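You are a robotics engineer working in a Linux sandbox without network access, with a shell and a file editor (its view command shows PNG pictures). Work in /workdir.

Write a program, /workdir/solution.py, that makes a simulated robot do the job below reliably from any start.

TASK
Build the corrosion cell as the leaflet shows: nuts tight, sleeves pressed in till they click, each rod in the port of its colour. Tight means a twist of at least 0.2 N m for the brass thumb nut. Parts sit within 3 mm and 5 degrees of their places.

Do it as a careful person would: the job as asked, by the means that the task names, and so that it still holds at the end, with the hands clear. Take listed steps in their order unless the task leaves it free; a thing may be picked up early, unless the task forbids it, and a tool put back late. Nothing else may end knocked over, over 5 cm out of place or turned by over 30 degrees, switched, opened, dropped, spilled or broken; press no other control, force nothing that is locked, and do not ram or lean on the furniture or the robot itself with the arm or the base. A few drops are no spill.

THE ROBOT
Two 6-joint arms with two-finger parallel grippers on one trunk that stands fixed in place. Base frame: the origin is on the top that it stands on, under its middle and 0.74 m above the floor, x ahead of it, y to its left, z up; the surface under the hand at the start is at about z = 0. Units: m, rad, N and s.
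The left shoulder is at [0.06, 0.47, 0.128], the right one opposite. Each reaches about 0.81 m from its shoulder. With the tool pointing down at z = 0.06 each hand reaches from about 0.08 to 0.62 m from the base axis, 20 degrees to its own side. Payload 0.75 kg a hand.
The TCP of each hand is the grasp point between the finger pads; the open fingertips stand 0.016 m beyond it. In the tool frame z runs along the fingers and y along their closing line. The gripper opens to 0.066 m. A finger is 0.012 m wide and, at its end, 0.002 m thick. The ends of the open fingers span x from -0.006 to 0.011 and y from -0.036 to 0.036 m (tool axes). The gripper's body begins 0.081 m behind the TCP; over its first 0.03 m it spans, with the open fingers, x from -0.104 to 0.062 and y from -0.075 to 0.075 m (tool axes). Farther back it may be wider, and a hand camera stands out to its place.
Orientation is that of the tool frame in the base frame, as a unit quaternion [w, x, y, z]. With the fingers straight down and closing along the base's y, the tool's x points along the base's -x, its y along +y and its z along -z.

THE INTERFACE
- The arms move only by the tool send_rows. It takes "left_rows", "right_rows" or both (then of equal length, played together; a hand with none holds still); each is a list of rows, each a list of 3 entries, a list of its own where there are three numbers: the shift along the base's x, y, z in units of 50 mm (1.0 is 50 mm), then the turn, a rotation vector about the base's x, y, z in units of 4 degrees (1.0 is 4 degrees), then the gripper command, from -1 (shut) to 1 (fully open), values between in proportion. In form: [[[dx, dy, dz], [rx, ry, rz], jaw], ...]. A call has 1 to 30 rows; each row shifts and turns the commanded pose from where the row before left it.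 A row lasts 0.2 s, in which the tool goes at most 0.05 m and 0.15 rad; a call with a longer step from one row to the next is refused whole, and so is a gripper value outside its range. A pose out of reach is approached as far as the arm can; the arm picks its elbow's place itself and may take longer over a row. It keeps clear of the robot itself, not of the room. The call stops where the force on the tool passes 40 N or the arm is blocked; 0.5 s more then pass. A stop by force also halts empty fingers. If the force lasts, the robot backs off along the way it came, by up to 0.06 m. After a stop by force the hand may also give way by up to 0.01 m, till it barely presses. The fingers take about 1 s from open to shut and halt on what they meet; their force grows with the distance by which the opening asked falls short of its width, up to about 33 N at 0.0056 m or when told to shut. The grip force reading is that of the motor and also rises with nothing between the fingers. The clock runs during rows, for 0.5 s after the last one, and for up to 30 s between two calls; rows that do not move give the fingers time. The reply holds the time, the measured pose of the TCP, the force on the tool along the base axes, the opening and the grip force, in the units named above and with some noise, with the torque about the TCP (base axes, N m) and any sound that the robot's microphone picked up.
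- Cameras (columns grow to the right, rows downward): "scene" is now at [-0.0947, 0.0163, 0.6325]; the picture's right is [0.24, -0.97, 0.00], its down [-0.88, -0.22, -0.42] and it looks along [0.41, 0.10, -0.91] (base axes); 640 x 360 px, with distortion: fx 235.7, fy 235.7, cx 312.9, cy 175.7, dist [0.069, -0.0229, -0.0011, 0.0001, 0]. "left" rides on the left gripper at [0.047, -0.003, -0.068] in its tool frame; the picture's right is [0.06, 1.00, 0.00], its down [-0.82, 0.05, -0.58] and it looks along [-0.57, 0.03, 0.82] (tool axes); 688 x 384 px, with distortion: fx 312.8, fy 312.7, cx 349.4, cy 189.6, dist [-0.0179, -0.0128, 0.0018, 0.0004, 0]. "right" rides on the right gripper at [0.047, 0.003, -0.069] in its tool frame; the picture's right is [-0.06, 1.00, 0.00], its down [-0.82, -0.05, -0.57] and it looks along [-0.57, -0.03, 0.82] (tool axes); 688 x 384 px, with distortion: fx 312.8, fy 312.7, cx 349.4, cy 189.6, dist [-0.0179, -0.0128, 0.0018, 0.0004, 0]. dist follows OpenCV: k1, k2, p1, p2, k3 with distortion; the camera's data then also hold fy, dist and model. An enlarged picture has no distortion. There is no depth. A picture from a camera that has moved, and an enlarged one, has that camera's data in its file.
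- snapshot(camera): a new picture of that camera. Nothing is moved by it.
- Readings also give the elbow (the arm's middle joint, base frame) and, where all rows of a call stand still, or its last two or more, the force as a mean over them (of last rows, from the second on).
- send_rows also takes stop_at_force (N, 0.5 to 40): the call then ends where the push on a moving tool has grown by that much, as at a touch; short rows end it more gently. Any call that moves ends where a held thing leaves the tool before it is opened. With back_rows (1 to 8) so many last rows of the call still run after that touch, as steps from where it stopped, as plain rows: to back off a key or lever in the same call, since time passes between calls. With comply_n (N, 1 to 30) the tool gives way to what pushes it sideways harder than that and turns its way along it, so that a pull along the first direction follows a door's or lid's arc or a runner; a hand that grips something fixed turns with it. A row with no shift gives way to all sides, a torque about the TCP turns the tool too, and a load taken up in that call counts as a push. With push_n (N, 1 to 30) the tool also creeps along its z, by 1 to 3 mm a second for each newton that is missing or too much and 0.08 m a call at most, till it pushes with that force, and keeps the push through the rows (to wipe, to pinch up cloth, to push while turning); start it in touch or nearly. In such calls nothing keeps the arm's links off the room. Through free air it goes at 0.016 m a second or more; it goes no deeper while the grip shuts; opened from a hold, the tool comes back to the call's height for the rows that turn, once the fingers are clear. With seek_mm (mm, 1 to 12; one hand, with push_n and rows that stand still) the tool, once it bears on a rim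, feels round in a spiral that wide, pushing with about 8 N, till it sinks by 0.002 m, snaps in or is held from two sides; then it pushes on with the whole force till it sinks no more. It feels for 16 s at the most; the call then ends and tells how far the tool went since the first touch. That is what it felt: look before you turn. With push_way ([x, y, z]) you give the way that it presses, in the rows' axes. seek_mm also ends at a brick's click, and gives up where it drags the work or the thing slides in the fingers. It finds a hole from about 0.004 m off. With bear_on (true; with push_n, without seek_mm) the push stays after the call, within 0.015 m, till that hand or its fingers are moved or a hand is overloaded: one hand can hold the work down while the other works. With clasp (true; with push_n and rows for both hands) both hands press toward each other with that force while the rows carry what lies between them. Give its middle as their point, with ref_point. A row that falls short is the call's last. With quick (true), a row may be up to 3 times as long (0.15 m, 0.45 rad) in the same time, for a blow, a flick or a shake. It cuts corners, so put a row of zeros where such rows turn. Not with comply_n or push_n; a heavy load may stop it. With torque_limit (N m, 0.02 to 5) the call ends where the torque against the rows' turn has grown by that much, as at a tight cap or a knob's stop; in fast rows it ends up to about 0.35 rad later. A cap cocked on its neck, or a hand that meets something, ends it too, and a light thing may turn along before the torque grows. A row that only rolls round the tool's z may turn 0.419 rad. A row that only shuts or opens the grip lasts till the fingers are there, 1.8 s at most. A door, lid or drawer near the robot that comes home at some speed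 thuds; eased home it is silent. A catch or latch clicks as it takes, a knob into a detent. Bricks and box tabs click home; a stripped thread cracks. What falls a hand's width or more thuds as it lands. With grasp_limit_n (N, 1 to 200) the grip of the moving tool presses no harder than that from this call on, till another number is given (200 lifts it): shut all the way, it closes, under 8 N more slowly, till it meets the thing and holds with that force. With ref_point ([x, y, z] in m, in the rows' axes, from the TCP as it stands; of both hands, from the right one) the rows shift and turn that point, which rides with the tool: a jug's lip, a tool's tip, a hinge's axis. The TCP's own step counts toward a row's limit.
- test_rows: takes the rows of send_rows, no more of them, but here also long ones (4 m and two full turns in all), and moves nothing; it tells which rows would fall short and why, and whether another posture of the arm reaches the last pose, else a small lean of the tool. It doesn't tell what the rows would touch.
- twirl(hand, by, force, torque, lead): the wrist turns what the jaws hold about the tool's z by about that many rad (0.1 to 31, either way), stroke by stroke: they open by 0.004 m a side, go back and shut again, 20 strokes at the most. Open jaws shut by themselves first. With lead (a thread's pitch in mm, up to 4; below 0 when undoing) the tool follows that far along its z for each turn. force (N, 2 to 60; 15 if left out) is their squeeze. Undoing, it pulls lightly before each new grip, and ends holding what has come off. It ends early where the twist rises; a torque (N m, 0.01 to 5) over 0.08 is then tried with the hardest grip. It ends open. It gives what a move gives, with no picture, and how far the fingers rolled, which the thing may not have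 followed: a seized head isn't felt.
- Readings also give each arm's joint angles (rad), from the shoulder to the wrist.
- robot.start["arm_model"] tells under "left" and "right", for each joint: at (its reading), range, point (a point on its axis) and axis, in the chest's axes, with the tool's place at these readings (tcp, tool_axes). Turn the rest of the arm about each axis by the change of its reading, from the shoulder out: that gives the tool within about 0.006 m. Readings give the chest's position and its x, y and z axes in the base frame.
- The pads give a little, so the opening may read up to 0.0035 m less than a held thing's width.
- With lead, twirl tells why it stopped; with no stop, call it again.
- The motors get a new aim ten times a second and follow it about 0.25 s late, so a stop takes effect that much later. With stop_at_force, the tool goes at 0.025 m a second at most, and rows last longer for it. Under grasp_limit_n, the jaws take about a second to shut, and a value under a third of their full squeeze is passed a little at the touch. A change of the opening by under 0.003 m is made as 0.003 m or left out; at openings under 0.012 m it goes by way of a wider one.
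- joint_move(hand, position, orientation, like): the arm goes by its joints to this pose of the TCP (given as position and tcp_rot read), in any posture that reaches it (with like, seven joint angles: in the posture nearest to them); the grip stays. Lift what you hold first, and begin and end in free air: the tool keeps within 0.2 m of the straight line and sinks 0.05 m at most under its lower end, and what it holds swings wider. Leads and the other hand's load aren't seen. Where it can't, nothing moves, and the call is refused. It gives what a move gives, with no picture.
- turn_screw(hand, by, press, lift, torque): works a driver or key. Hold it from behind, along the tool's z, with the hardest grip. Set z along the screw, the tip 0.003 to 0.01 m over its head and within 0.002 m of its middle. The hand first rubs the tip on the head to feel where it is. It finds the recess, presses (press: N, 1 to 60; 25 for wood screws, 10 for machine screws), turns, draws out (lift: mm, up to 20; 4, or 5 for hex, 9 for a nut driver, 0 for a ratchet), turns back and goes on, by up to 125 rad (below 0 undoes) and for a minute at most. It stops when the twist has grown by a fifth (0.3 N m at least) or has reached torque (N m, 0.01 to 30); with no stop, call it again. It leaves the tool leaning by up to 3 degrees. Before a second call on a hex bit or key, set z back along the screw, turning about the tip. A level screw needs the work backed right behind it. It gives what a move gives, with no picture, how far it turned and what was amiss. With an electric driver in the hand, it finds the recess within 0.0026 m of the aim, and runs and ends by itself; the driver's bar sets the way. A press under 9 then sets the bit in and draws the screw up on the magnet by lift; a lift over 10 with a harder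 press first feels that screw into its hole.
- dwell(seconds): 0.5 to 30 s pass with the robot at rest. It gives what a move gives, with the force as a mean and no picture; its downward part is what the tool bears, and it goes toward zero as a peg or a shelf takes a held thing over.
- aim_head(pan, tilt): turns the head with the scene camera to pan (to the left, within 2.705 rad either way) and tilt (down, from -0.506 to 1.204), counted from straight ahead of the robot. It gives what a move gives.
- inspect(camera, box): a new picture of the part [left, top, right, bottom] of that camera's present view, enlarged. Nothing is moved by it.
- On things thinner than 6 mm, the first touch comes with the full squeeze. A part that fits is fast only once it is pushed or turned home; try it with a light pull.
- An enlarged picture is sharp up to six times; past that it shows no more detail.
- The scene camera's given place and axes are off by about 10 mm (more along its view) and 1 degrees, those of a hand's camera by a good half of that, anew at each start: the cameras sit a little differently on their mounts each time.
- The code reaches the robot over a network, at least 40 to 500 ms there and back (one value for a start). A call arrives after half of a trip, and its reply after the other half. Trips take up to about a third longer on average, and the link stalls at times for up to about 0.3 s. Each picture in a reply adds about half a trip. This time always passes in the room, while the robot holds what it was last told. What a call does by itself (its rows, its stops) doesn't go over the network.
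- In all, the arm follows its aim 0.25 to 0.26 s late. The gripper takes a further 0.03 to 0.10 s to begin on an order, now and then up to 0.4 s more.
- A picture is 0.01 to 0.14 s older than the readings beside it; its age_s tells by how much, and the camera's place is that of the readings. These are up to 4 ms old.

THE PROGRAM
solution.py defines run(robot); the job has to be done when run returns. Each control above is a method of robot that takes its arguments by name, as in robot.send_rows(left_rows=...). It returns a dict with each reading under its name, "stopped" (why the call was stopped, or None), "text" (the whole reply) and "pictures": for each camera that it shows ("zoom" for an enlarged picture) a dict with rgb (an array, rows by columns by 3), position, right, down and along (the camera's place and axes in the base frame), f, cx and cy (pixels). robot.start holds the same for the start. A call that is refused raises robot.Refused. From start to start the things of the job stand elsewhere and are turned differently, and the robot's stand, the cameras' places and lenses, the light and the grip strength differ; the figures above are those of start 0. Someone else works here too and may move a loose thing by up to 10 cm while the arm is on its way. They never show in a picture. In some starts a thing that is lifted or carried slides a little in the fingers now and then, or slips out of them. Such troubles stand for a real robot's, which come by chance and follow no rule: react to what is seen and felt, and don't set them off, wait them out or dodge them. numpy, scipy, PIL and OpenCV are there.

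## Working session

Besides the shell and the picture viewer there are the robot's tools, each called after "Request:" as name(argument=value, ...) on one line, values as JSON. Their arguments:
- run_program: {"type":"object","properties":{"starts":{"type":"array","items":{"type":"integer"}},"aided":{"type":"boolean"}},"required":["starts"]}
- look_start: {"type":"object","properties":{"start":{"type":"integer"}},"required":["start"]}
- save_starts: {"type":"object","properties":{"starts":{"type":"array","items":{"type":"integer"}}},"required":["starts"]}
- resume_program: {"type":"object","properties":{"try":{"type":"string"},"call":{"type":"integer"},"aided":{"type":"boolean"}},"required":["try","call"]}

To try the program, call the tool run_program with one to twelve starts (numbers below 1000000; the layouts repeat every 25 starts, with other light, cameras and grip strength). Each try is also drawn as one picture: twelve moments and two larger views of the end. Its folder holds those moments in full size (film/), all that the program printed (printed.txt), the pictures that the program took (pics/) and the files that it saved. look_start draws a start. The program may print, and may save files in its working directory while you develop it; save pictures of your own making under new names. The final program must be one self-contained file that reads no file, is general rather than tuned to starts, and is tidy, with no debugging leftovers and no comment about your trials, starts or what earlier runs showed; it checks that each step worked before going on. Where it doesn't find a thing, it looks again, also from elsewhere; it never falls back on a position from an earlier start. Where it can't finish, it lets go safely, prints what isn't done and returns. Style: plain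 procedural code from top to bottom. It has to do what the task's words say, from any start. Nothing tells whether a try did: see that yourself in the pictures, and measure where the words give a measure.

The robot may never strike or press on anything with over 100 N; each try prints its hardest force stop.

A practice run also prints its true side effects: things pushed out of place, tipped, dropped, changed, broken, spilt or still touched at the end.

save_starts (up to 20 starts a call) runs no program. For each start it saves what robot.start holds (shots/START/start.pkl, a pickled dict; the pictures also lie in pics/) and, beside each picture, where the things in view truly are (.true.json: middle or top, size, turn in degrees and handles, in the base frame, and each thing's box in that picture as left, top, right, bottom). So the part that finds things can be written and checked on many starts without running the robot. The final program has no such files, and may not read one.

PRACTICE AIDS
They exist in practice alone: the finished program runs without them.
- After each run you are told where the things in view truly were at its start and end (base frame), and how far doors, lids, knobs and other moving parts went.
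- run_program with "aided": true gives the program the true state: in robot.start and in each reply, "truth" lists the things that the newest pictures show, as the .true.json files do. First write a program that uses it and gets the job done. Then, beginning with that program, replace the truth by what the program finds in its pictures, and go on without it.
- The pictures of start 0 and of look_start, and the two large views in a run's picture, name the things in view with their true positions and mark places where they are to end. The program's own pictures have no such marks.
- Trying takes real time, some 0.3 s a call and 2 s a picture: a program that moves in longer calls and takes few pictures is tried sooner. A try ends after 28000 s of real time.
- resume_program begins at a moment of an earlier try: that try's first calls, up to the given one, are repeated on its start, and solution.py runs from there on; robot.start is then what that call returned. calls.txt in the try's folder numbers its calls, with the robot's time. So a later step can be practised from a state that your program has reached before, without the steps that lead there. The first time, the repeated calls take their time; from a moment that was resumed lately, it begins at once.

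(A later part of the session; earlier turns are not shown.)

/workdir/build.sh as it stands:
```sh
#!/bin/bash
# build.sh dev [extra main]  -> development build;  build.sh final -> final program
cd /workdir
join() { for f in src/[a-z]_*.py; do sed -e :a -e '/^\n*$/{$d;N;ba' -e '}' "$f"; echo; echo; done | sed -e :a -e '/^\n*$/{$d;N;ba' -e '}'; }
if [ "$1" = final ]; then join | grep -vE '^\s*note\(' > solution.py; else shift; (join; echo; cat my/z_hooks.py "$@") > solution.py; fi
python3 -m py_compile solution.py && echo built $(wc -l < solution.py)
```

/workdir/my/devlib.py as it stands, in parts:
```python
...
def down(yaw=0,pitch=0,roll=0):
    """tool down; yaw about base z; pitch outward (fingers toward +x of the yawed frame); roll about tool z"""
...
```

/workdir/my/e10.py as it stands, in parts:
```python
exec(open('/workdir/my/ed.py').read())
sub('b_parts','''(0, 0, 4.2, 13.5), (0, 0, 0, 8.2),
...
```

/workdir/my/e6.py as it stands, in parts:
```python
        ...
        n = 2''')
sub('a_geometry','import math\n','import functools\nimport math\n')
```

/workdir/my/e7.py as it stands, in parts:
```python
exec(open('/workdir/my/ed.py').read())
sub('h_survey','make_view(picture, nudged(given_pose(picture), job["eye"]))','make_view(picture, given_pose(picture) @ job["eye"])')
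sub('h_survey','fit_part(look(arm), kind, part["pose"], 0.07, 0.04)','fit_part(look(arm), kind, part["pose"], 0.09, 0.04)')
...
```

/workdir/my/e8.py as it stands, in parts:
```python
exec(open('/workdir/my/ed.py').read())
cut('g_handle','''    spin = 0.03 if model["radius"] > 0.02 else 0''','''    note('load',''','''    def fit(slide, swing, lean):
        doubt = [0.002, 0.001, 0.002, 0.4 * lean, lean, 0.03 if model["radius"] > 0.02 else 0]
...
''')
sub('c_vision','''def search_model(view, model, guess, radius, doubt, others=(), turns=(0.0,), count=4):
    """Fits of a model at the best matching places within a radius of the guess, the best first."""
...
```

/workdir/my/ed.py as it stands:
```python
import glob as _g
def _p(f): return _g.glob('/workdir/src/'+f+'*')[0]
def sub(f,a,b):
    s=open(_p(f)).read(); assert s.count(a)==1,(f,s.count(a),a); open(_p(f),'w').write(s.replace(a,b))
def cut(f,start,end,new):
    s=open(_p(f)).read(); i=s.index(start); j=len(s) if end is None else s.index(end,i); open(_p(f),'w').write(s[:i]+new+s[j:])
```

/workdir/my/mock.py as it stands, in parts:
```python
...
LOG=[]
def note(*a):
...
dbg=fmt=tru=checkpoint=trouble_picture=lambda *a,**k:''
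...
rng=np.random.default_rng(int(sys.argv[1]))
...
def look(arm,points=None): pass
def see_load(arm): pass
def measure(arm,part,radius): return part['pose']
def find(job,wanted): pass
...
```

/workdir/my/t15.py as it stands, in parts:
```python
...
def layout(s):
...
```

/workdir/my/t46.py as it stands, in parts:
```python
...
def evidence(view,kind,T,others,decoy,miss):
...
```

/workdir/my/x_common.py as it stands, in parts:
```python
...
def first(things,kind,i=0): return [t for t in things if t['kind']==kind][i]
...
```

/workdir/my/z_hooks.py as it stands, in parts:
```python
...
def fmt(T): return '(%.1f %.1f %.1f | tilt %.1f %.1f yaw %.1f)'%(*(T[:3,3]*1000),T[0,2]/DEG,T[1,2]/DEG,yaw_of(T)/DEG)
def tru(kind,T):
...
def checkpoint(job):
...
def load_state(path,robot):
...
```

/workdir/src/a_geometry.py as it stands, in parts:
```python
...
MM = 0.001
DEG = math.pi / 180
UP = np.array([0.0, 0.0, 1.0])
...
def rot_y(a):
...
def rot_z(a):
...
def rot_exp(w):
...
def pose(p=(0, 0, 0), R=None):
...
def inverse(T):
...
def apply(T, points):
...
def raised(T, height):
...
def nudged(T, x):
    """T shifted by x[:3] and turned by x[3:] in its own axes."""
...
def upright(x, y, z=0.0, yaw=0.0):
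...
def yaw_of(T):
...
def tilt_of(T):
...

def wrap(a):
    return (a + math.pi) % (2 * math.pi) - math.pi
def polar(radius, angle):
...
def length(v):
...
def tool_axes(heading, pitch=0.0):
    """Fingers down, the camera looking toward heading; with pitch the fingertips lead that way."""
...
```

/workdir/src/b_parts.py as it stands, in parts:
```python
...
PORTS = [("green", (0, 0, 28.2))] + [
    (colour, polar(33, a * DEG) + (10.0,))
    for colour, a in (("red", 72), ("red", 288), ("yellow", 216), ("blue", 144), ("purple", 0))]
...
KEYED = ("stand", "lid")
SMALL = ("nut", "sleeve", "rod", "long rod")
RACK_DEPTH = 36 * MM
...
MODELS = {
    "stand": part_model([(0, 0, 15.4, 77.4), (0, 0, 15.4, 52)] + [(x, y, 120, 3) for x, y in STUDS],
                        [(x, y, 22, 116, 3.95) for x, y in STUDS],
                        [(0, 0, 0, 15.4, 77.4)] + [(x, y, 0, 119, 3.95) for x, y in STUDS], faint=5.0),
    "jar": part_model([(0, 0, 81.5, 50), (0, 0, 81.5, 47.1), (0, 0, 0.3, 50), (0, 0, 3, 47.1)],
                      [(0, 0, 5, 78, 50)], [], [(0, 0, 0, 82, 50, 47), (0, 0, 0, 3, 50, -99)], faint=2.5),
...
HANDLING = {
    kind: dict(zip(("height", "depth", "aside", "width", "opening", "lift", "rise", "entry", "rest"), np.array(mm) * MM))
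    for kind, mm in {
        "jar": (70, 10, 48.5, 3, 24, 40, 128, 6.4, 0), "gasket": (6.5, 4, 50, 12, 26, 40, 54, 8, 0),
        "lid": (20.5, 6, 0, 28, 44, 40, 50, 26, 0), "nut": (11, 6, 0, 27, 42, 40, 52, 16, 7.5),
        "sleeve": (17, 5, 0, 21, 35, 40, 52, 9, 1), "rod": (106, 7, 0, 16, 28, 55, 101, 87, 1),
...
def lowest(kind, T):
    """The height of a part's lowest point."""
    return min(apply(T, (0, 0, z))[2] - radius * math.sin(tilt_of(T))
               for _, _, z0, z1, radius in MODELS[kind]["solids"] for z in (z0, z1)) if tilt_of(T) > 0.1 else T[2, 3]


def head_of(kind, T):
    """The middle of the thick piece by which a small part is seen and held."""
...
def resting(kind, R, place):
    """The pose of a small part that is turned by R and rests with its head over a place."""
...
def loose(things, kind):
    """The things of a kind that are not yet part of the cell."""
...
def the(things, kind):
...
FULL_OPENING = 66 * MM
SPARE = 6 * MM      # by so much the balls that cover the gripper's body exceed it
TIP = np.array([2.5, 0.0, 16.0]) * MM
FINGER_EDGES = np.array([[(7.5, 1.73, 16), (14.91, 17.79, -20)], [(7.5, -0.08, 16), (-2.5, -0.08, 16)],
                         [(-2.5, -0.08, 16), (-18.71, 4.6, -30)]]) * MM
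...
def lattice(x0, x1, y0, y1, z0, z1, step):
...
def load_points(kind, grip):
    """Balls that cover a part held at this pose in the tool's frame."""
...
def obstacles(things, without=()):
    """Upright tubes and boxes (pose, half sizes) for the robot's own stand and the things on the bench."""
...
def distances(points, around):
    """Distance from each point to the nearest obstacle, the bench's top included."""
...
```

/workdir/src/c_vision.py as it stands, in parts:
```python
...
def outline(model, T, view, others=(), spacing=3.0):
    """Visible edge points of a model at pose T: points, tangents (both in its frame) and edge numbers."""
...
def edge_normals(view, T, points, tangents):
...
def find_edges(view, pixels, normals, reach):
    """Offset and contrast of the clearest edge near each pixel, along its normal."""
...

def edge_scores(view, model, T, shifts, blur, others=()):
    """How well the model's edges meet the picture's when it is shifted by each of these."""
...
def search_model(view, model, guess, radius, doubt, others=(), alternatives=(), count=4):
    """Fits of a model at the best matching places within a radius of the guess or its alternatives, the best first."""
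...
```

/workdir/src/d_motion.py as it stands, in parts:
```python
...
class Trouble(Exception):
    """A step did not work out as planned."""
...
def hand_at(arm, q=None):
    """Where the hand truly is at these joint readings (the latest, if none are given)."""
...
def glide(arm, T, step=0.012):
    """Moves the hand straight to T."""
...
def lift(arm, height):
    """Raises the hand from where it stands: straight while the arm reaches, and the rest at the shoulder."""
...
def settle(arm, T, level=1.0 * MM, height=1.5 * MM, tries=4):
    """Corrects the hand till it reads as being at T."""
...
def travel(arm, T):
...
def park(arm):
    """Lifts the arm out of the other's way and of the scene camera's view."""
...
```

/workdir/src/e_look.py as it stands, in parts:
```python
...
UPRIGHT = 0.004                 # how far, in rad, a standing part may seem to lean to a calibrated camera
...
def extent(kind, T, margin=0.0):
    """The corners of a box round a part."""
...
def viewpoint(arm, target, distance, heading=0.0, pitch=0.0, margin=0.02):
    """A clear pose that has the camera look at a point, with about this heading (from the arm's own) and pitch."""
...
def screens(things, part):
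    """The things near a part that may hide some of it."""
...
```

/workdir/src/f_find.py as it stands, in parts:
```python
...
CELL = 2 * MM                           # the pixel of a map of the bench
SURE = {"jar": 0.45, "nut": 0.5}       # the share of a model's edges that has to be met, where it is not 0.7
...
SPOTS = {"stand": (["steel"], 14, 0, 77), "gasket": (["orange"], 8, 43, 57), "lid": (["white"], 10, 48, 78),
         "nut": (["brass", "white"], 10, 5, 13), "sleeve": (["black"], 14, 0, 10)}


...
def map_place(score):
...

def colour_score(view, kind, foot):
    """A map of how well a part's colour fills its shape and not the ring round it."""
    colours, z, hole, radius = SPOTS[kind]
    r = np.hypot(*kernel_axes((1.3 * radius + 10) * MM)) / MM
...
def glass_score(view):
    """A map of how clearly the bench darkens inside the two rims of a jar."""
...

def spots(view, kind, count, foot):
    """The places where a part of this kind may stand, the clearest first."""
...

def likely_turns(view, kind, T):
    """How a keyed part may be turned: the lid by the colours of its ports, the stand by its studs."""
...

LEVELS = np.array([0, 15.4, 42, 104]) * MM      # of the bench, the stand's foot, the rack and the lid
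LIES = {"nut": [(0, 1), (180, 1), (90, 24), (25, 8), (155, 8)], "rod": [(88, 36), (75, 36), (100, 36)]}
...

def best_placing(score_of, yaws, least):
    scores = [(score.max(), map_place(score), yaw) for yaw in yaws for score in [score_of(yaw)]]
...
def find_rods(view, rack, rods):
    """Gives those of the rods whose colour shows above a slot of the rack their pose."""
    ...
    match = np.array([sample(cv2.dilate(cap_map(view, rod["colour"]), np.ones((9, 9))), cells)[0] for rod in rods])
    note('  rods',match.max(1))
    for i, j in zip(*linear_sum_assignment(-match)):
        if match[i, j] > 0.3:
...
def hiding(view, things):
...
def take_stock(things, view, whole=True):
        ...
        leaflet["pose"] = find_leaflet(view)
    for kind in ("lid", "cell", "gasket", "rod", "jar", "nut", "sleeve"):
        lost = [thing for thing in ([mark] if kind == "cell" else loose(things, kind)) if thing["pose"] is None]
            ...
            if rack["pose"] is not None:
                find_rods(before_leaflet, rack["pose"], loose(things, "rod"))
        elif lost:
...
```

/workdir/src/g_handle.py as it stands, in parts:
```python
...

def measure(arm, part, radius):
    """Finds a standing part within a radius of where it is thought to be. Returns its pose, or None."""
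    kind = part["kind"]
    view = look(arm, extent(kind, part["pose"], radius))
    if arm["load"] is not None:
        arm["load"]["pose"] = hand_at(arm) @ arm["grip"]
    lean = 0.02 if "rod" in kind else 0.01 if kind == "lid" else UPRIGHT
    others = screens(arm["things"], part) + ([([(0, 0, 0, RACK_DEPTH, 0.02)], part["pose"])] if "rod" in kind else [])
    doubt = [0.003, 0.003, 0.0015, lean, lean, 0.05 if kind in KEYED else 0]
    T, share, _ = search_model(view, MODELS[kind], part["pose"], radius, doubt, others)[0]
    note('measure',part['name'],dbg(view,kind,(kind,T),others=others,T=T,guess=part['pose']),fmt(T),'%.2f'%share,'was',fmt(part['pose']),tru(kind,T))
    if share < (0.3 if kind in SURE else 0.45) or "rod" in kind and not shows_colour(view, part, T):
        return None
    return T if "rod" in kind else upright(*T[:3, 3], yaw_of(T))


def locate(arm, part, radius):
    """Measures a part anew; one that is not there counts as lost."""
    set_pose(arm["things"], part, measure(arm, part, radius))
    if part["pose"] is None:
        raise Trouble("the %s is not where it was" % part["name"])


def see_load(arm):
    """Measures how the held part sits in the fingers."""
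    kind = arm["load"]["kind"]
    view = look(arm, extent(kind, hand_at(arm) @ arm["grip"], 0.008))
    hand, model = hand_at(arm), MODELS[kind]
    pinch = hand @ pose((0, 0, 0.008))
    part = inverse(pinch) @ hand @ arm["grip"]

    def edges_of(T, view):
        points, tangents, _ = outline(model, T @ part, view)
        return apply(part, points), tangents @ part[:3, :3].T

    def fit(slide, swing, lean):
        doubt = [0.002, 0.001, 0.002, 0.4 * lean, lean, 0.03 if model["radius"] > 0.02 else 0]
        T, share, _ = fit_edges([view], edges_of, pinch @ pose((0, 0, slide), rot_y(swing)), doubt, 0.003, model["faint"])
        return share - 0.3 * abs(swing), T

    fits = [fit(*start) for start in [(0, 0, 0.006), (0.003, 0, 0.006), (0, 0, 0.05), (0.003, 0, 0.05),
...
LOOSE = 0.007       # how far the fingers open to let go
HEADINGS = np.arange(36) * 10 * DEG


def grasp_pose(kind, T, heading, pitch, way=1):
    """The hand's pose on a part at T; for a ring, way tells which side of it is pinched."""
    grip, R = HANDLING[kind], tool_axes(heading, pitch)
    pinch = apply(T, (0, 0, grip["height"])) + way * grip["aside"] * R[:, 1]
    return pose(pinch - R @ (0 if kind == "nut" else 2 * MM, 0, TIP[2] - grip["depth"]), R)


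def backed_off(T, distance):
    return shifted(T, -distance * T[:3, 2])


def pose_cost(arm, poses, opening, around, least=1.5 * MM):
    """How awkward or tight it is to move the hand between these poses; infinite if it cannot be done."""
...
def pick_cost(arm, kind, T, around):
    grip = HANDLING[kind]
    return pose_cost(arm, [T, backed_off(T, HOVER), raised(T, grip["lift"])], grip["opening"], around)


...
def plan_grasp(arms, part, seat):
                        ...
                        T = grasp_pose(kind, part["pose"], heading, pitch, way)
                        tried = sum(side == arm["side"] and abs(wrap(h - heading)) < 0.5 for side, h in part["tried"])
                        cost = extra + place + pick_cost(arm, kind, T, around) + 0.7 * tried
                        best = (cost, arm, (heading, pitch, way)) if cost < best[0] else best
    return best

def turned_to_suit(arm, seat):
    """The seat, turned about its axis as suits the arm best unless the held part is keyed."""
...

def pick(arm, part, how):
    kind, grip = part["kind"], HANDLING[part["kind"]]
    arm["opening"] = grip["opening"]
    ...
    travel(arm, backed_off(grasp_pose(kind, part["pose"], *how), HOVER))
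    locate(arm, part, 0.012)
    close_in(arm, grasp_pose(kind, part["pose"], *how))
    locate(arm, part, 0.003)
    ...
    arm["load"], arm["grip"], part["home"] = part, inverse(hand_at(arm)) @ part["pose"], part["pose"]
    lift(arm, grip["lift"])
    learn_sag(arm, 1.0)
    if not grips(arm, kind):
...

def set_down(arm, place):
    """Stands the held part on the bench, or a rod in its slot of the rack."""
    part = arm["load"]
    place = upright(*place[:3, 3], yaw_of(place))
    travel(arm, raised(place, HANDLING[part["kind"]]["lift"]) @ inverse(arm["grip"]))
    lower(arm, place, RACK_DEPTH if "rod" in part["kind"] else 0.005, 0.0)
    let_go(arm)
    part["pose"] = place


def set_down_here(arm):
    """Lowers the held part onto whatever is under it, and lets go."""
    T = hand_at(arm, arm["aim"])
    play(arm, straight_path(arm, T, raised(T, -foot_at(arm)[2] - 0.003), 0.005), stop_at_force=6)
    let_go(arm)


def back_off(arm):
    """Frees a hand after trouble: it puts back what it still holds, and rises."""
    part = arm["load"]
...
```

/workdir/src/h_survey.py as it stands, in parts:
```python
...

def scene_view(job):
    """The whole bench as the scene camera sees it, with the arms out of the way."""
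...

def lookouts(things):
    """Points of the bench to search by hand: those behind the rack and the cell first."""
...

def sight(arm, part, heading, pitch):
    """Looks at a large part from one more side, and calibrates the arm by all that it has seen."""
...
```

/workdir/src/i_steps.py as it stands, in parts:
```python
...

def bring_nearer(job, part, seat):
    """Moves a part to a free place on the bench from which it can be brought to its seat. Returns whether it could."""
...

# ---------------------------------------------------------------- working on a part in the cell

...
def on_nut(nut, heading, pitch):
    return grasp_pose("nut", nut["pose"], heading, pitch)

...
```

```bash
cd /workdir; cat > my/e11.py <<'EOF'
exec(open('/workdir/my/ed.py').read())
# ---- parts
sub('b_parts','''def head_of(kind, T):''','''def fallen(T):
    return tilt_of(T) > 7 * DEG


def head_of(kind, T):''')
# ---- vision
sub('c_vision','''def edge_scores(''','''def evidence(view, model, T, others):
    """How many edge points a model at T explains, beyond those that any clutter beside its edges would."""
    points, tangents, _ = outline(model, T, view, others)
    if len(points) < 12:
        return 0.0
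    pixels, normals = edge_normals(view, T, points, tangents)
    aside = max(4, 1.5 * MM * view["f"][0] / length(apply(T, points.mean(0)) - view["camera"][:3, 3]))
    offsets, contrasts = np.stack([find_edges(view, pixels + normals * d, normals, 2.5) for d in (0, aside, -aside)], 1)
    met = (abs(offsets) < 1.2) * np.clip(contrasts / (2 * model["faint"]), 0, 1)
    return float(((1, -0.25, -0.25) @ met - 0.4).sum())


def edge_scores(''')
# ---- find
sub('f_find','''         "nut": (["brass", "white"], 10, 5, 13), "sleeve": (["black"], 14, 0, 10)}
''','''         "nut": (["brass", "white"], 10, 5, 13), "sleeve": (["black"], 14, 0, 10),
         **{colour + " rod": ([colour], 8, 0, 9) for colour, _ in PORTS}}
''')
sub('f_find','''def colour_score(view, kind, foot):''','''def colour_score(view, name, foot):''')
sub('f_find','''radius = SPOTS[kind]''','''radius = SPOTS[name]''')
cut('f_find','def spots(','def likely_turns','''def spots(view, name, count, foot):
    """The places where a part of this name may be, the clearest first."""
    score, radius = (glass_score(view), 50) if name == "jar" else (colour_score(view, name, foot), SPOTS[name][3])
    places = []
    while len(places) < count and score.max() > 0.2:
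        places.append(map_place(score))
        row, column = np.unravel_index(score.argmax(), score.shape)
        cv2.circle(score, (int(column), int(row)), int(1.35 * radius * MM / CELL), 0, -1)
    return places


''')
cut('f_find','LEVELS = ','def best_placing','')
sub('f_find','''    note('  rods',match.max(1))
    for i, j in zip(*linear_sum_assignment(-match)):''','''    note('  rods',match.max(1))
    for i, j in zip(*linear_sum_assignment(-match * [[1.0 if rod["pose"] is None else 1.1] for rod in rods])):''')
sub('f_find','''    for kind in ("lid", "cell", "gasket", "rod", "jar", "nut", "sleeve"):''','''    for kind in ("lid", "cell", "gasket", "rod", "jar") + (("nut", "sleeve") if whole else ()):''')
sub('f_find','''                find_rods(before_leaflet, rack["pose"], loose(things, "rod"))''','''                standing = [rod for rod in loose(things, "rod") if rod["pose"] is None or not fallen(rod["pose"])]
                find_rods(before_leaflet, rack["pose"], standing)''')
open('/workdir/src/f_find.py','a').write('''

# ---------------------------------------------------------------- small parts that may have fallen

LEVELS = np.array([0, 15.4, 42, 104]) * MM      # of the bench, the stand's foot, the rack and the lid

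# How a part may come to rest: its tilt in degrees, in how many directions, and how much that is favoured.
LIES = [(0, 1, 1.0), (180, 1, 1.0), (90, 24, 1.0), (25, 8, 0.85), (155, 8, 0.85)]
ROD_LIES = [(88, 36, 1.0), (75, 36, 1.0), (100, 36, 1.0), (60, 36, 0.85)]


def stray_places(view, part, things):
    """The places, on the bench or on other things, where a patch of a small part's colour shows in a view."""
    view = hiding(view, [thing for thing in things if thing["kind"] in SMALL + ("leaflet",)])
    places = np.array([(*spot, level) for level in LEVELS for spot in spots(view, part["name"], 6, level)]).reshape(-1, 3)
    gaps = distances(places + 0.008 * UP, obstacles(things))
    return [place for place, gap in zip(places, gaps) if gap > -0.002 and (place[2] == 0 or gap < 0.014)]


def fit_any_way(view, kind, place, radius, others):
    """Fits a small part that stands or lies near a place. Returns the evidence for it, its pose and its share."""
    model, fits = MODELS[kind], []
    for tilt, count, favour in ROD_LIES if "rod" in kind else LIES:
        guess, *more = [resting(kind, rot_z(a) @ rot_y(tilt * DEG), place) for a in np.arange(count) * 2 * math.pi / count]
        lean, starts = (0.15, 6) if more else (0.02, 3)
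        for T, share, _ in search_model(view, model, guess, radius, [0.004] * 3 + [lean, lean, 0], others, more, starts):
            afloat = np.clip(100 * (abs(LEVELS - lowest(kind, T)).min() - 2 * MM), 0, 0.4)
            fits.append((evidence(view, model, T, others) * favour * (1 - afloat), T, share))
    note('  any way',[(round(e),round(s,2),round(tilt_of(T)/DEG),round(lowest(kind,T)*1e3)) for e,T,s in sorted(fits,key=lambda f:-f[0])[:5]])
    return max(fits, key=lambda fit: fit[0])
''')
# ---- handle
cut('g_handle','def measure(','def locate','''def measure(arm, part, radius):
    """Finds a part within a radius of where it is thought to be. Returns its pose, or None."""
    kind, guess = part["kind"], part["pose"]
    view = look(arm, extent(kind, guess, radius))
    if arm["load"] is not None:
        arm["load"]["pose"] = hand_at(arm) @ arm["grip"]
    lean = 0.05 if fallen(guess) else 0.02 if "rod" in kind else 0.01 if kind == "lid" else UPRIGHT
    slot = [([(0, 0, 0, RACK_DEPTH, 0.02)], guess)] if "rod" in kind and not fallen(guess) else []
    others = screens(arm["things"], part) + slot
    doubt = [0.003, 0.003, 0.0015, lean, lean, 0.05 if kind in KEYED else 0]
    T, share, _ = search_model(view, MODELS[kind], guess, radius, doubt, others)[0]
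    note('measure',part['name'],dbg(view,kind,(kind,T),others=others,T=T,guess=part['pose']),fmt(T),'%.2f'%share,'was',fmt(part['pose']),tru(kind,T))
    if share < (0.3 if kind in SURE else 0.45) or "rod" in kind and not shows_colour(view, part, T):
        return None
    return T if "rod" in kind or fallen(guess) else upright(*T[:3, 3], yaw_of(T))


def see_lie(arm, part, place):
    """Looks how a small part stands or lies near a place. Returns the evidence for it and its pose, or 0 and None."""
    kind, things, span = part["kind"], arm["things"], 0.07 if "rod" in part["kind"] else 0.025
    view = look(arm, place + lattice(-span, span, -span, span, 0, 0.025, 1))
    others = screens([thing for thing in things if thing is not part], {"pose": pose(place)})
    weight, T, share = fit_any_way(view, kind, place, 0.014, others)
    note('lie',part['name'],dbg(view,'lie_'+kind,(kind,T),others=others,T=T,p=place),place*1e3,fmt(T),'tilt %.0f evidence %.0f share %.2f'%(tilt_of(T)/DEG,weight,share),tru(kind,T))
    taken = any(length(head_of(t["kind"], t["pose"]) - head_of(kind, T)) < 0.012 for t in things
                if t is not part and t["kind"] in SMALL and t["pose"] is not None)
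    if taken or share < 0.52 or weight < 20 or "rod" in kind and not shows_colour(view, part, T):
        return 0.0, None
    return weight, T if fallen(T) else upright(*T[:3, 3])


def check_lie(arm, part):
    """Makes sure that a small part has not fallen, or lies just as it seemed to."""
    kind, seemed = part["kind"], part["pose"]
    _, T = see_lie(arm, part, np.r_[head_of(kind, seemed)[:2], lowest(kind, seemed)])
    if T is not None and (fallen(T) or fallen(seemed)):
        part["pose"] = T
        if T[:3, 2] @ seemed[:3, 2] < math.cos(15 * DEG):
            raise Trouble("the %s does not lie as it seemed to" % part["name"])


''')
cut('g_handle','def grasp_pose(','def backed_off','''def grasp_pose(kind, T, heading, pitch, way=1):
    """The hand's pose on a part at T; for a ring, way tells which side of it is pinched."""
    grip, R = HANDLING[kind], tool_axes(heading, pitch)
    if fallen(T):
        R = rot_exp(np.cross(T[:3, 2], R[:, 1]) * (T[:3, 2] @ R[:, 1])) @ R
    pinch = apply(T, (0, 0, grip["height"])) + way * grip["aside"] * R[:, 1]
    hand = pose(pinch - R @ (PAD_MIDDLE, 0, TIP[2] - grip["depth"]), R)
    tips = apply(hand, FINGER_EDGES[1])[:, 2].min()
    return raised(hand, max(0.0, lowest(kind, T) + 3 * MM - tips)) if kind in SMALL else hand


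''')
sub('g_handle','''HEADINGS = np.arange''','''PAD_MIDDLE = 0.002  # along the tool's x
HEADINGS = np.arange''')
sub('i_steps','''    return grasp_pose("nut", nut["pose"], heading, pitch)''','''    return grasp_pose("nut", nut["pose"], heading, pitch) @ pose((PAD_MIDDLE, 0, 0))''')
sub('g_handle','''    grip = HANDLING[kind]
    return pose_cost(arm, [T, raised(T, grip["rise"])], grip["width"] + LOOSE, around, -0.5 * MM)
''','''    grip, askew = HANDLING[kind], abs(T[2, 1])
    if T[2, 2] > -0.35 or askew > 0.2:
        return math.inf
    return 5 * askew + pose_cost(arm, [T, raised(T, grip["rise"])], grip["width"] + LOOSE, around, -0.5 * MM)


def repeat_cost(arm, part, heading):
    """What it costs to try a grip again that is like earlier ones on the same part."""
    return 0.7 * sum(side == arm["side"] and abs(wrap(h - heading)) < 0.5 for side, h in part["tried"])
''')
sub('g_handle','''                        tried = sum(side == arm["side"] and abs(wrap(h - heading)) < 0.5 for side, h in part["tried"])
                        cost = extra + place + pick_cost(arm, kind, T, around) + 0.7 * tried
''','''                        cost = extra + place + pick_cost(arm, kind, T, around) + repeat_cost(arm, part, heading)
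''')
sub('g_handle','''def turned_to_suit(''','''def aslant_cost(arm, kind, T, around):
    return pose_cost(arm, [T, backed_off(T, HOVER)], HANDLING[kind]["opening"], around, 0.0)


def plan_righting(arms, part, targets):
    """The best arm, heading and pitch to take a small part however it lies, and the target that it can be brought to."""
    kind, T, around = part["kind"], part["pose"], obstacles(arms[0]["things"], [part])
    picks = [(aslant_cost(arm, kind, grasp_pose(kind, T, heading, pitch), around) + repeat_cost(arm, part, heading),
              arm, (heading, pitch)) for arm in arms for pitch in np.arange(-11, 12) * 5 * DEG
             for heading in HEADINGS if abs(tool_axes(heading)[:, 1] @ T[:3, 2]) < 0.09]
    best, considered = (math.inf, None, None, None), set()
    for cost, arm, how in sorted(picks, key=lambda entry: entry[0]):
        grip = inverse(grasp_pose(kind, T, *how)) @ T
        hold = (arm["side"], round(math.atan2(grip[0, 2], grip[2, 2]) / (5 * DEG)))
        for target in targets if cost + 0.3 < best[0] and hold not in considered else ():
            total = cost + min(place_cost(arm, kind, target @ upright(0, 0, 0, turn) @ inverse(grip), around)
                               for turn in HEADINGS)
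            best = (total, arm, how, target) if total < best[0] else best
        considered.add(hold)
    return best


def turned_to_suit(''')
sub('g_handle','''def pick(arm, part, how):
    kind, grip''','''def pick(arm, part, how, aslant=False):
    """Takes a part and lifts it, straight up or back along the fingers."""
    kind, grip''')
sub('g_handle','''    locate(arm, part, 0.012)
    close_in(''','''    if kind in ("nut", "sleeve") or fallen(part["pose"]):
        check_lie(arm, part)
    locate(arm, part, 0.012)
    close_in(''')
sub('g_handle','''    lift(arm, grip["lift"])
    learn_sag''','''    if aslant:
        glide(arm, raised(backed_off(hand_at(arm), HOVER), 0.01), 0.01)
    else:
        lift(arm, grip["lift"])
    learn_sag''')
cut('g_handle','def set_down(','def set_down_here','''def set_down(arm, place):
    """Puts the held part on the bench, or stands a rod in its slot of the rack."""
    part = arm["load"]
    place = place if fallen(place) else upright(*place[:3, 3], yaw_of(place))
    travel(arm, raised(place, HANDLING[part["kind"]]["lift"]) @ inverse(arm["grip"]))
    if "rod" in part["kind"] and not fallen(place):
        lower(arm, place, RACK_DEPTH, 0.0)
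    else:
        see_load(arm)
        T = raised(place, 0.008) @ inverse(arm["grip"])
        glide(arm, T)
        settle(arm, T, 2 * MM, 3 * MM)
        dip(arm, foot_at(arm)[2] - place[2, 3] + 0.004)
        note('set down',(foot_at(arm)-place[:3,3])*1e3,arm['force'])
    let_go(arm)
    part["pose"] = place


''')
# ---- survey
cut('h_survey','def lookouts(','def sight(','''def lookouts(job):
    """From where to search the bench by hand (arm, point, heading, pitch): under the lid and behind the rack first."""
    rack, stand = the(job["things"], "rack")["pose"], the(job["things"], "stand")["pose"]
    points = [] if rack is None else [apply(rack, (0.09, y, 0)) for y in (0.06, -0.12)]
    points += [] if stand is None else [stand[:3, 3] * (1, 1, 0) + d for d in ((0.11, 0, 0), (0.05, -0.12, 0))]
    points += [np.array([x, y, 0]) for y in (-0.45, -0.18, 0.15, 0.42) for x in (0.18, 0.36, 0.54)]
    sides = [] if stand is None or loose(job["things"], "lid") else [(arm, a) for arm in job["arms"] for a in (-1.1, 1.1)]
    return [(arm, stand[:3, 3], a, 0.3) for arm, a in sides] + [(nearest_arm(job, p), p, 0.0, 0.0) for p in points]


def search_from(job, wanted, arm, point, heading, pitch):
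    """Looks at a point of the bench with a hand's camera, and more closely at all that may be a lost small part."""
    things = job["things"]
    try:
        place = viewpoint(arm, point, 0.28, heading, pitch, 0.04)
    except Trouble:
        return
    arm["opening"] = FULL_OPENING
    travel(arm, place)
    view = look(arm)
    note('search view',point*1e3,dbg(view,'search'))
    take_stock(things, view, whole=False)
    for part in wanted:
        if part["pose"] is None and part["kind"] in SMALL:
            fits = [see_lie(arm, part, place) for place in stray_places(view, part, things)]
            part["pose"] = max([(0.0, None)] + fits, key=lambda fit: fit[0])[1]


def find(job, wanted):
    """Looks for those of the wanted things that are lost: with the scene camera, then from place to place by hand."""
    things, hints = job["things"], []
    lost = [thing for thing in wanted if thing["pose"] is None]
    if not lost:
        return
    view = scene_view(job)
    take_stock(things, view)
    for part in lost:
        if part["kind"] in SMALL and part["pose"] is not None:
            hints.append(head_of(part["kind"], part["pose"]))
            part["pose"] = None
    for part in lost:
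        for place in stray_places(view, part, things)[:4] if part["kind"] in SMALL else ():
            hints += [place] if all(length(place - hint) > 0.05 for hint in hints) else []
    note('searching',[t['name'] for t in lost],np.array(hints)*1e3)
    for lookout in [(nearest_arm(job, hint), hint, 0.0, 0.0) for hint in hints] + lookouts(job):
        if any(thing["pose"] is None for thing in lost):
            search_from(job, lost, *lookout)
    if any(thing["pose"] is None for thing in lost):
        raise Trouble("not to be found: " + ", ".join(thing["name"] for thing in lost if thing["pose"] is None))


''')
sub('h_survey','''def scene_view(job):''','''def nearest_arm(job, point):
    return min(job["arms"], key=lambda arm: reach_of(arm, pose(point)))


def scene_view(job):''')
# ---- steps
sub('i_steps','''    pick(arm, part, how)
    seat = seat @''','''    pick(arm, part, how, aslant=fallen(part["pose"]))
    seat = seat @''')
cut('i_steps','def bring_nearer(','# ---------------------------------------------------------------- working on','''def free_places(job, part, room):
    """Places on the bench, well apart, with this much room for a part; those that both hands reach come first."""
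    points, places = lattice(0.12, 0.48, -0.36, 0.36, 0, 0, 0.03), []
    points = points[distances(points + 0.01 * UP, obstacles(job["things"], [part])) > room]
    for point in sorted(points, key=lambda p: max(reach_of(arm, pose(p)) for arm in job["arms"])):
        places += [point] if all(length(point - place) > 0.1 for place in places) else []
    return places


def bring_nearer(job, part, seat):
    """Moves a part to a free place on the bench from which it can be brought to its seat. Returns whether it could."""
    arms = job["arms"]
    for point in free_places(job, part, MODELS[part["kind"]]["radius"] + 0.025):
        place = upright(*point, yaw_of(part["pose"]))
        cost, arm, how = plan_grasp(arms, part, place)
        if cost < math.inf and plan_grasp(arms, dict(part, pose=place, tried=[]), seat)[0] < math.inf:
            note('PLAN','NEARER',arm['side'],np.array(how[:2])/DEG,cost,fmt(place))
            pick(arm, part, how)
            set_down(arm, place @ turned_to_suit(arm, place))
            part["tried"] = []
            return True
    return False


def handy_lies(job, part, places):
    """Poses in which a small part can be laid on one of these places such that a hand can stand it up from there."""
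    kind, around, lies = part["kind"], obstacles(job["things"], [part]), []
    for place in places:
        costs = []
        for heading in HEADINGS[::2]:
            T = resting(kind, rot_z(heading) @ rot_y(math.pi / 2), place)
            if distances(load_points(kind, T)[:, :3], around).min() > 0.015:
                hands = [grasp_pose(kind, T, heading, -0.75), grasp_pose(kind, T, heading + math.pi, 0.75)]
                costs.append((min(aslant_cost(arm, kind, hand, around) for arm in job["arms"] for hand in hands), T))
        lies += [T for cost, T in costs if cost < min(cost for cost, _ in costs) + 1]
    return lies


def rescue(job, part):
    """Stands a small part that has fallen or is hard to get at on a free place, or else lays it down for that.

    Returns whether it could. A rod does not stand by itself, and so is only laid down.
    """
    places = (free_places(job, part, 0.07) + free_places(job, part, 0.04))[:5]
    cost, arm, how, target = plan_righting(job["arms"], part, [] if "rod" in part["kind"] else list(map(pose, places)))
    if cost == math.inf:
        cost, arm, how, target = plan_righting(job["arms"], part, handy_lies(job, part, places))
    note('PLAN','RESCUE',part['name'],fmt(part['pose']),cost,arm and (arm['side'],np.array(how)/DEG,fmt(target)))
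    if cost < math.inf:
        pick(arm, part, how, aslant=True)
        part["home"], part["tried"] = target @ turned_to_suit(arm, target), []
        set_down(arm, part["home"])
    return cost < math.inf


def plan_install(arms, part, seat):
    """The cost of bringing a part straight to its seat, the arm for it and its grip."""
    if not fallen(part["pose"]):
        return plan_grasp(arms, part, seat)
    return plan_righting(arms, part, [seat] if "rod" in part["kind"] else [])[:3]


def make_handier(job, part, seat):
    """Moves a part that no hand can bring straight to its seat. Returns whether it could."""
    if fallen(part["pose"]):
        return rescue(job, part)
    return "rod" not in part["kind"] and (bring_nearer(job, part, seat) or part["kind"] in SMALL and rescue(job, part))


def install_next(job, name, seats):
    """Puts one of the loose parts of this name on the first of the seats that are left for them."""
    things = job["things"]
    find(job, things)
    parts = in_turn(job, [thing for thing in things if thing["name"] == name and thing["seat"] is None], seats)
    seat, leaflet = the(things, "stand")["pose"] @ seats[0], the(things, "leaflet")
    parts.sort(key=lambda part: part["pose"][2, 3] < 0.05)
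    for _ in range(5):
        for part in parts:
            cost, arm, how = plan_install(job["arms"], part, seat)
            note('PLAN',part['name'],arm and arm['side'],how and np.array(how[:2])/DEG,cost)
            if cost < math.inf:
                return install(arm, part, how, seats[0])
        if not any(make_handier(job, part, seat) for part in parts):
            if leaflet["doubt"] < 0:
                break
            leaflet["doubt"] = -SPARE
    for part in parts:
        part["pose"] = None
    raise Trouble("no hand can bring the %s to its place" % name)


''')
EOF
python3 my/e11.py; ./build.sh final; cat my/mock.py | head -120
```

```text
built 2236
# kinematic mock of the whole job: python3 my/mock.py seed layouts...
src=open('/workdir/my/t15.py').read(); exec(src[:src.index('for s in [int')])
import traceback
LOG=[]
def note(*a):
    if a[0] in('TROUBLE','route'): LOG.append(' '.join(map(str,a[:4])))
    if a[0]=='PLAN': LOG.append('%s%s%.0f'%(a[1][0],(a[2] or 'X')[0].upper(),a[3][1] if a[2] else 0))
dbg=fmt=tru=checkpoint=trouble_picture=lambda *a,**k:''
class Refused(Exception): pass
rng=np.random.default_rng(int(sys.argv[1]))
def play(arm,path,**o):
    cmds=[arm['command']]+[command_for(arm,q) for q in path]; rows_between(cmds,arm['opening']); arm['parked']=False
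    arm['aim']=np.array(path[-1]); arm['q']=arm['aim'].copy(); arm['command']=cmds[-1]; arm['force']=np.zeros(3)
    tip=apply(hand_at(arm),TIP); near=min((t for t in arm['things'] if t['kind'] in HANDLING and t['pose'] is not None),key=lambda t:abs(apart(t['pose'],pose(tip))-HANDLING[t['kind']]['aside'])+abs(tip[2]-t['pose'][2,3]-HANDLING[t['kind']]['height']))
    arm['width']=arm['opening'] if arm['opening']>0 else HANDLING[(arm['load'] or near)['kind']]['width']
    if 'torque_limit' in o and nut_height(near)<=1e-6: return 'torque'
    s=arm['load'] or near
    if s['kind']=='sleeve' and not s.get('snapped') and tip[2]>0.05 and abs(tip[2]-(0.117 if apart(pose(tip),the(arm['things'],'stand')['pose'])>0.015 else 0.135)-(-0.012 if arm['load'] else 0))<0.003 and apart(pose(tip),the(arm['things'],'stand')['pose'])<0.045 and (not arm['load'] or rng.random()<0.3):
        s['snapped']=True; arm['sounds'].append('snap')
def regain_command(arm): arm['sure']=True
def look(arm,points=None): pass
def see_load(arm): pass
def measure(arm,part,radius): return part['pose']
def find(job,wanted): pass
_print=print
for s in [int(a) for a in sys.argv[2:]] or range(20):
    job=layout(s); th=job['things']; job['robot'].Refused=Refused; LOG.clear(); t0=time.time()
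    if the(th,'stand')['pose'] is None: continue
    for t in [t for t in th if t['pose'] is None]:
        while t['pose'] is None:
            T=upright(rng.uniform(0.15,0.45),rng.uniform(-0.4,0.3))
            if 'rod' in t['kind']: t['pose']=the(th,'rack')['pose']@pose((0,min(RACK_SLOTS,key=lambda y:-min(apart(the(th,'rack')['pose']@pose((0,y,0)),r['pose']) for r in th if 'colour' in r and r['pose'] is not None)),0.006))
            elif distances(T[None,:3,3]+(0,0,0.01),obstacles(th))[0]>0.02+MODELS[t['kind']]['radius']: t['pose']=T
    if int(sys.argv[1]):
        movers=[t for t in th if t['kind'] in('jar','gasket','lid','nut','sleeve')]
        for t in [movers[i] for i in rng.permutation(len(movers))[:4]]:
            for _ in range(50):
                T=shifted(t['pose'],polar(rng.uniform(0.03,0.1),rng.uniform(0,7))+(0,))
                if distances(T[None,:3,3]+(0,0,0.01),obstacles(th,[t]))[0]>0.01+MODELS[t['kind']]['radius'] and T[0,3]>0.06: t['pose']=T; break
    print=lambda *a:None
    try:
        for a in job['arms']:
            a['reply']=job['robot'].start
            if hand_at(a)[2,3]<0.3: play(a,[a['aim']-SHOULDER_JOINT*0.3])
            park(a)
        build_cell(job); clear_the_hands(job); res='ok clicks %d'%clicks(job['arms'][0])
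    except Trouble as t: res='FAILED %s'%t
    _print(s,'%.0fs'%(time.time()-t0),res,*LOG,flush=True)
```

```bash
cd /workdir; cat > my/e12.py <<'EOF'
exec(open('/workdir/my/ed.py').read())
sub('i_steps','''    parts.sort(key=lambda part: part["pose"][2, 3] < 0.05)
''','''    parts = [part for part in parts if lowest(part["kind"], part["pose"]) > 0.08] or parts      # first what lies on the cell
''')
sub('b_parts','''    return min(apply(T, (0, 0, z))[2] - radius * math.sin(tilt_of(T))
               for _, _, z0, z1, radius in MODELS[kind]["solids"] for z in (z0, z1)) if tilt_of(T) > 0.1 else T[2, 3]
''','''    if kind not in SMALL or not fallen(T):
        return T[2, 3]
    return min(T[2, 3] + z * T[2, 2] - radius * math.sin(tilt_of(T))
               for _, _, z0, z1, radius in MODELS[kind]["solids"] for z in (z0, z1))
''')
sub('b_parts','''def fallen(T):
    return tilt_of(T) > 7 * DEG


''','')
sub('a_geometry','''def wrap(a):''','''def fallen(T):
    return tilt_of(T) > 7 * DEG


def wrap(a):''')
EOF
python3 my/e12.py
python3 - <<'EOF'
s=open('/workdir/my/mock.py').read()
s=s.replace("def find(job,wanted): pass\n",'''def find(job,wanted):
    if any(t['pose'] is None for t in wanted): raise SystemError
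def check_lie(arm,part): pass
_install_all=install_all
def install_all(job,name,places):
    th=job['things']; c=[t for t in th if t['name']==name]
    if os.environ.get('FALL') and c[0]['kind'] in SMALL and name not in('yellow rod','blue rod'):
        t=c[rng.integers(len(c))]; k=t['kind']; tilt=88 if 'rod' in k else rng.choice([90,180])
        for _ in range(500):
            T=resting(k,rot_z(rng.uniform(0,7))@rot_y(tilt*DEG),np.r_[t['pose'][:2,3]+polar(rng.uniform(0,0.12),rng.uniform(0,7)),0])
            if distances(load_points(k,T)[:,:3],obstacles(th,[t])).min()>0.002: t['pose']=T; break
        LOG.append('<%s %d at %.0f %.0f>'%(k,tilt,*T[:2,3]*1e3))
        saved=[(x,x['pose']) for x in c]; t1=time.time()
        try: _install_all(job,name,places)
        except SystemError:
            LOG.append('NOPLAN!!')
            for x,p in zip(c,places): x['seat']=pose(np.array(p)*MM); x['pose']=the(th,'stand')['pose']@x['seat']
        LOG.append('(%.0fs)'%(time.time()-t1))
    else: _install_all(job,name,places)
''')
s=s.replace("    if a[0]=='PLAN': LOG","    if a[0]=='PLAN' and a[1]=='RESCUE': LOG.append('RESCUE(%.1f %s)'%(a[4],a[5] and a[5][0][0]+'%.0f'%a[5][1][1]))\n    elif a[0]=='PLAN' and (a[2] or not os.environ.get('FALL')): LOG")
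s=s.replace("    if 'torque_limit' in o","    if arm['load'] is not None and arm['opening']==0: near=arm['load']\n    if 'torque_limit' in o")
s=s.replace("abs(tip[2]-t['pose'][2,3]-HANDLING[t['kind']]['height']))","abs(tip[2]-t['pose'][2,3]-HANDLING[t['kind']]['height']) if not fallen(t['pose']) else length(head_of(t['kind'],t['pose'])-tip)-0.005)")
s=s.replace("import traceback","import traceback,os")
open('/workdir/my/mock.py','w').write(s)
EOF
(FALL=1 timeout 560 python3 my/mock.py 0 0 1 3 4 > my/m0.txt 2>&1 &  FALL=1 timeout 560 python3 my/mock.py 0 5 6 7 8 > my/m1.txt 2>&1; wait); cat my/m0.txt my/m1.txt
```

```text
0 86s ok clicks 6 jL0 gL0 lL5 <nut 90 at 269 -204> nR0 nR0 RESCUE(1.4 r0) RESCUE(2.0 l50) nL-20 (14s) <sleeve 180 at 168 -405> sL0 sR0 sR0 sL10 sR0 RESCUE(2.5 r-45) RESCUE(2.3 l-40) sR5 (28s) <long rod 88 at 171 -200> RESCUE(1.9 r0) gR30 (5s) <rod 88 at 187 -392> rR15 route 0.022 0.008 (0, 2, [16, 50, 11, 13]) RESCUE(1.8 r0) rL25 (9s) yR15 bR15 <rod 88 at 273 -312> pR55 (2s)
1 88s ok clicks 6 jL0 gL0 lL0 <nut 90 at 334 -461> nR0 nR0 RESCUE(1.8 r-40) nR0 (14s) <sleeve 90 at 418 190> sR0 sR0 sR0 sR5 sR0 RESCUE(2.3 l10) RESCUE(1.6 l-40) sL0 (33s) <long rod 88 at 519 -289> RESCUE(1.8 r-5) gR25 (5s) <rod 88 at 327 -253> rR15 rR-40 (3s) yR15 bR15 route 0.022 0.008 (0, 1, [16, 25, 12]) <rod 88 at 491 -313> pR20 (1s)
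3 100s ok clicks 6 jL0 gL0 lL0 <nut 90 at 6 -206> nR0 nR-5 RESCUE(1.3 r0) RESCUE(2.9 l45) nL0 (17s) <sleeve 180 at 194 -222> sR0 sR0 sR0 sR15 sR-15 RESCUE(2.6 l50) TROUBLE the left arm finds no clear way  route 0.003 -0.003 (5, 5, [30, 41, 50, 59, 76, 97, 31, 29, 29, 27, 22, 18]) RESCUE(1.9 l50) sL0 (39s) <long rod 88 at 575 -323> RESCUE(1.8 r0) gR25 (4s) <rod 88 at 554 -384> rR15 RESCUE(1.8 r5) rR50 (6s) yR15 bR15 <rod 88 at 469 -482> pR-20 (1s)
4 75s ok clicks 6 jL0 gL0 lL0 <nut 90 at 102 -242> nR0 nR0 RESCUE(2.1 r50) route 0.01 0.0 (5, 5, [15, 28, 28, 28, 28, 62, 53, 41, 38, 39, 31, 13]) nL10 (17s) <sleeve 90 at 151 -229> sR5 sR0 sR0 sL10 sR0 RESCUE(1.9 r50) sR0 (23s) <long rod 88 at 308 -349> RESCUE(inf None) RESCUE(inf None) TROUBLE no hand can bring the green rod to its place  NOPLAN!! (2s) <rod 88 at 225 -212> rR15 RESCUE(5.4 r-40) rL25 (7s) yR15 bR15 <rod 88 at 539 -147> pR25 (2s)
5 114s ok clicks 6 jL0 gL0 lL0 <nut 90 at 109 -203> nR0 nR5 RESCUE(1.3 r0) RESCUE(3.8 r45) nR0 (24s) <sleeve 180 at 311 -452> sR0 sR0 sR0 sL0 sL0 RESCUE(2.5 r-40) RESCUE(1.9 r-40) route 0.01 0.0 (5, 5, [22, 31, 36, 39, 47, 62, 39, 33, 32, 32, 32, 18]) sR0 (42s) <long rod 88 at 182 -185> RESCUE(1.8 r15) gL25 (7s) <rod 88 at 197 -377> rR15 RESCUE(1.7 r5) rL25 (7s) yR15 bR15 <rod 88 at 283 -297> pR55 (1s)
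6 87s ok clicks 6 jL0 gL0 lL0 <nut 180 at 431 -429> nR5 nR10 RESCUE(2.0 r-40) RESCUE(1.8 l50) nR5 (24s) <sleeve 90 at 444 272> sR0 sL0 sR0 sR0 sR-10 RESCUE(2.1 l-40) sL5 (27s) <long rod 88 at 502 -214> RESCUE(2.4 r40) gR25 (5s) <rod 88 at 578 -336> rR20 rR15 (3s) yR15 bR20 <rod 88 at 495 -434> pR25 (1s)
7 263s ok clicks 6 jL0 gL0 lL0 <nut 180 at 256 -437> nR-10 RESCUE(inf None) RESCUE(1.8 r-40) RESCUE(inf None) RESCUE(2.4 r45) nR10 RESCUE(inf None) nR35 (205s) <sleeve 180 at 398 -81> sR-15 sR-5 sR0 sR0 sR10 RESCUE(inf None) TROUBLE no hand can bring the sleeve to its place  NOPLAN!! (20s) <long rod 88 at 506 -496> gR35 (1s) <rod 88 at 324 -271> rR20 route 0.022 0.0 (0, 2, [16, 58, 6, 13]) RESCUE(2.0 r-30) rR25 (8s) yR15 bR20 <rod 88 at 316 -258> RESCUE(1.9 r-15) pR25 (7s)
```

```bash
cd /workdir; cat > my/t48.py <<'EOF'
src=open('/workdir/my/t15.py').read(); exec(src[:src.index('for s in [int')])
def note(*a): pass
for s,name,xy in ((7,'sleeve',(.398,-.081)),(4,'green rod',(.308,-.349))):
    job=layout(s); th=job['things']
    print(s,[(t['name'],np.round(t['pose'][:2,3]*1e3),round(yaw_of(t['pose'])/DEG)) for t in th if t['pose'] is not None])
    for k,z in (('jar',9),('gasket',83),('lid',94)):
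        t=the(th,k); t['seat']=pose((0,0,z*MM)); t['pose']=the(th,'stand')['pose']@t['seat']
    for t in th:
        if t['kind'] in ('nut','sleeve'): t['pose']=None
    part=[t for t in th if t['name']==name][0]
    if name=='sleeve':
        part['pose']=T=resting('sleeve',rot_y(math.pi),np.r_[xy,0]); around=obstacles(th,[part])
        print('places',np.array(free_places(job,part,0.07))*1e3, 'gap',distances(T[None,:3,3],around))
        for arm in job['arms']:
            print(arm['side'],[(p,round(min(aslant_cost(arm,'sleeve',grasp_pose('sleeve',T,h,p*DEG),around) for h in HEADINGS),1)) for p in range(-55,60,5)])
EOF
python3 my/t48.py
```

```text
7 [('leaflet', array([522., -10.]), 0), ('rack', array([ 450., -287.]), 0), ('stand', array([330.,   0.]), 0), ('jar', array([205., 160.]), 5), ('gasket', array([424., 176.]), 6), ('lid', array([336., 390.]), -131), ('nut', array([ 563., -232.]), 174), ('nut', array([ 514., -326.]), 31), ('nut', array([ 247., -443.]), -154), ('sleeve', array([ 320., -131.]), -25), ('sleeve', array([ 257., -222.]), 68), ('sleeve', array([ 389., -269.]), -19), ('green rod', array([ 450., -310.]), 0), ('red rod', array([ 449., -172.]), 0), ('red rod', array([ 451., -356.]), 0), ('yellow rod', array([ 450., -218.]), 0), ('blue rod', array([ 450., -264.]), 0), ('purple rod', array([ 451., -402.]), 0)]
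places [[ 150.    0.    0.]
 [ 210.  -90.    0.]
 [ 210.   90.    0.]
 [ 120. -150.    0.]
 [ 120.  150.    0.]
 [ 300. -150.    0.]
 [ 300.  150.    0.]
 [ 420.  120.    0.]
 [ 210. -210.    0.]
 [ 210.  210.    0.]
 [ 120. -270.    0.]
 [ 120.  270.    0.]
 [ 360.  240.    0.]
 [ 300. -270.    0.]
 [ 270.  300.    0.]
 [ 210. -330.    0.]
 [ 480.  270.    0.]
 [ 360.  360.    0.]] gap [0.03]
right [(-55, inf), (-50, inf), (-45, inf), (-40, inf), (-35, inf), (-30, inf), (-25, np.float64(3.5)), (-20, inf), (-15, inf), (-10, inf), (-5, inf), (0, inf), (5, inf), (10, np.float64(1.1)), (15, np.float64(1.0)), (20, np.float64(1.0)), (25, np.float64(1.4)), (30, inf), (35, inf), (40, inf), (45, inf), (50, inf), (55, inf)]
left [(-55, inf), (-50, inf), (-45, inf), (-40, inf), (-35, inf), (-30, inf), (-25, inf), (-20, inf), (-15, inf), (-10, inf), (-5, inf), (0, inf), (5, inf), (10, inf), (15, inf), (20, inf), (25, inf), (30, inf), (35, inf), (40, inf), (45, inf), (50, inf), (55, inf)]
4 [('leaflet', array([472.,  90.]), 0), ('rack', array([ 387., -178.]), 1), ('stand', array([242., -28.]), -2), ('jar', array([167., 173.]), -14), ('gasket', array([354., 145.]), -12), ('lid', array([286., 358.]), 133), ('nut', array([ 309., -187.]), -60), ('nut', array([ 378., -375.]), -106), ('nut', array([ 168., -333.]), 143), ('sleeve', array([126., -77.]), -171), ('sleeve', array([ 393., -506.]), -20), ('sleeve', array([ 547., -245.]), 169), ('green rod', array([ 388., -201.]), 1), ('red rod', array([385., -63.]), 1), ('red rod', array([ 388., -247.]), 1), ('yellow rod', array([ 386., -109.]), 1), ('blue rod', array([ 387., -155.]), 1), ('purple rod', array([ 389., -293.]), 1)]
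```

```bash
cd /workdir; cat > my/e13.py <<'EOF'
exec(open('/workdir/my/ed.py').read())
sub('i_steps','''MODELS[part["kind"]]["radius"] + 0.025):''','''MODELS[part["kind"]]["radius"] + 0.025)[:6]:''')
cut('i_steps','def rescue(','def plan_install','''def rescue(job, part):
    """Moves a small part that has fallen or is hard to get at to a free place. Returns whether it could.

    The part is stood up if the hand can turn that far, else laid down or left on its head. A rod is always laid down.
    """
    kind, places = part["kind"], (free_places(job, part, 0.07) + free_places(job, part, 0.04))[:5]
    for tilt in (90,) if "rod" in kind else (0, 90, 180):
        targets = handy_lies(job, part, places) if tilt == 90 else [resting(kind, rot_y(tilt * DEG), p) for p in places]
        cost, arm, how, target = plan_righting(job["arms"], part, targets)
        note('PLAN','RESCUE',part['name'],fmt(part['pose']),cost,arm and (arm['side'],np.array(how)/DEG,fmt(target)))
        if cost < math.inf:
            pick(arm, part, how, aslant=True)
            part["home"], part["tried"] = target @ turned_to_suit(arm, target), []
            set_down(arm, part["home"])
            return True
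    return False


''')
EOF
python3 my/e13.py
cat > my/y4.py <<'EOF'
def fix_state(job):
    if np.shape(job['eye'])==(6,): job['eye']=nudged(np.eye(4),job['eye'])
    return job
_rescue=rescue
def _run(robot):
    job=fix_state(load_state('/workdir/runs/034_start10/states/353.pkl',robot)); things=job['things']
    try:
        persist(job,find,things,tries=1)
    except Trouble as e: note('FIND FAILED',e)
    for t in things: note(t['name'],t['pose'] is not None and fmt(t['pose']),t['pose'] is not None and round(tilt_of(t['pose'])/DEG))
    for arm in job['arms']: park(arm)
    note('END STATE',checkpoint(job))
EOF
./build.sh dev my/y4.py
```

```text
built 2347
```

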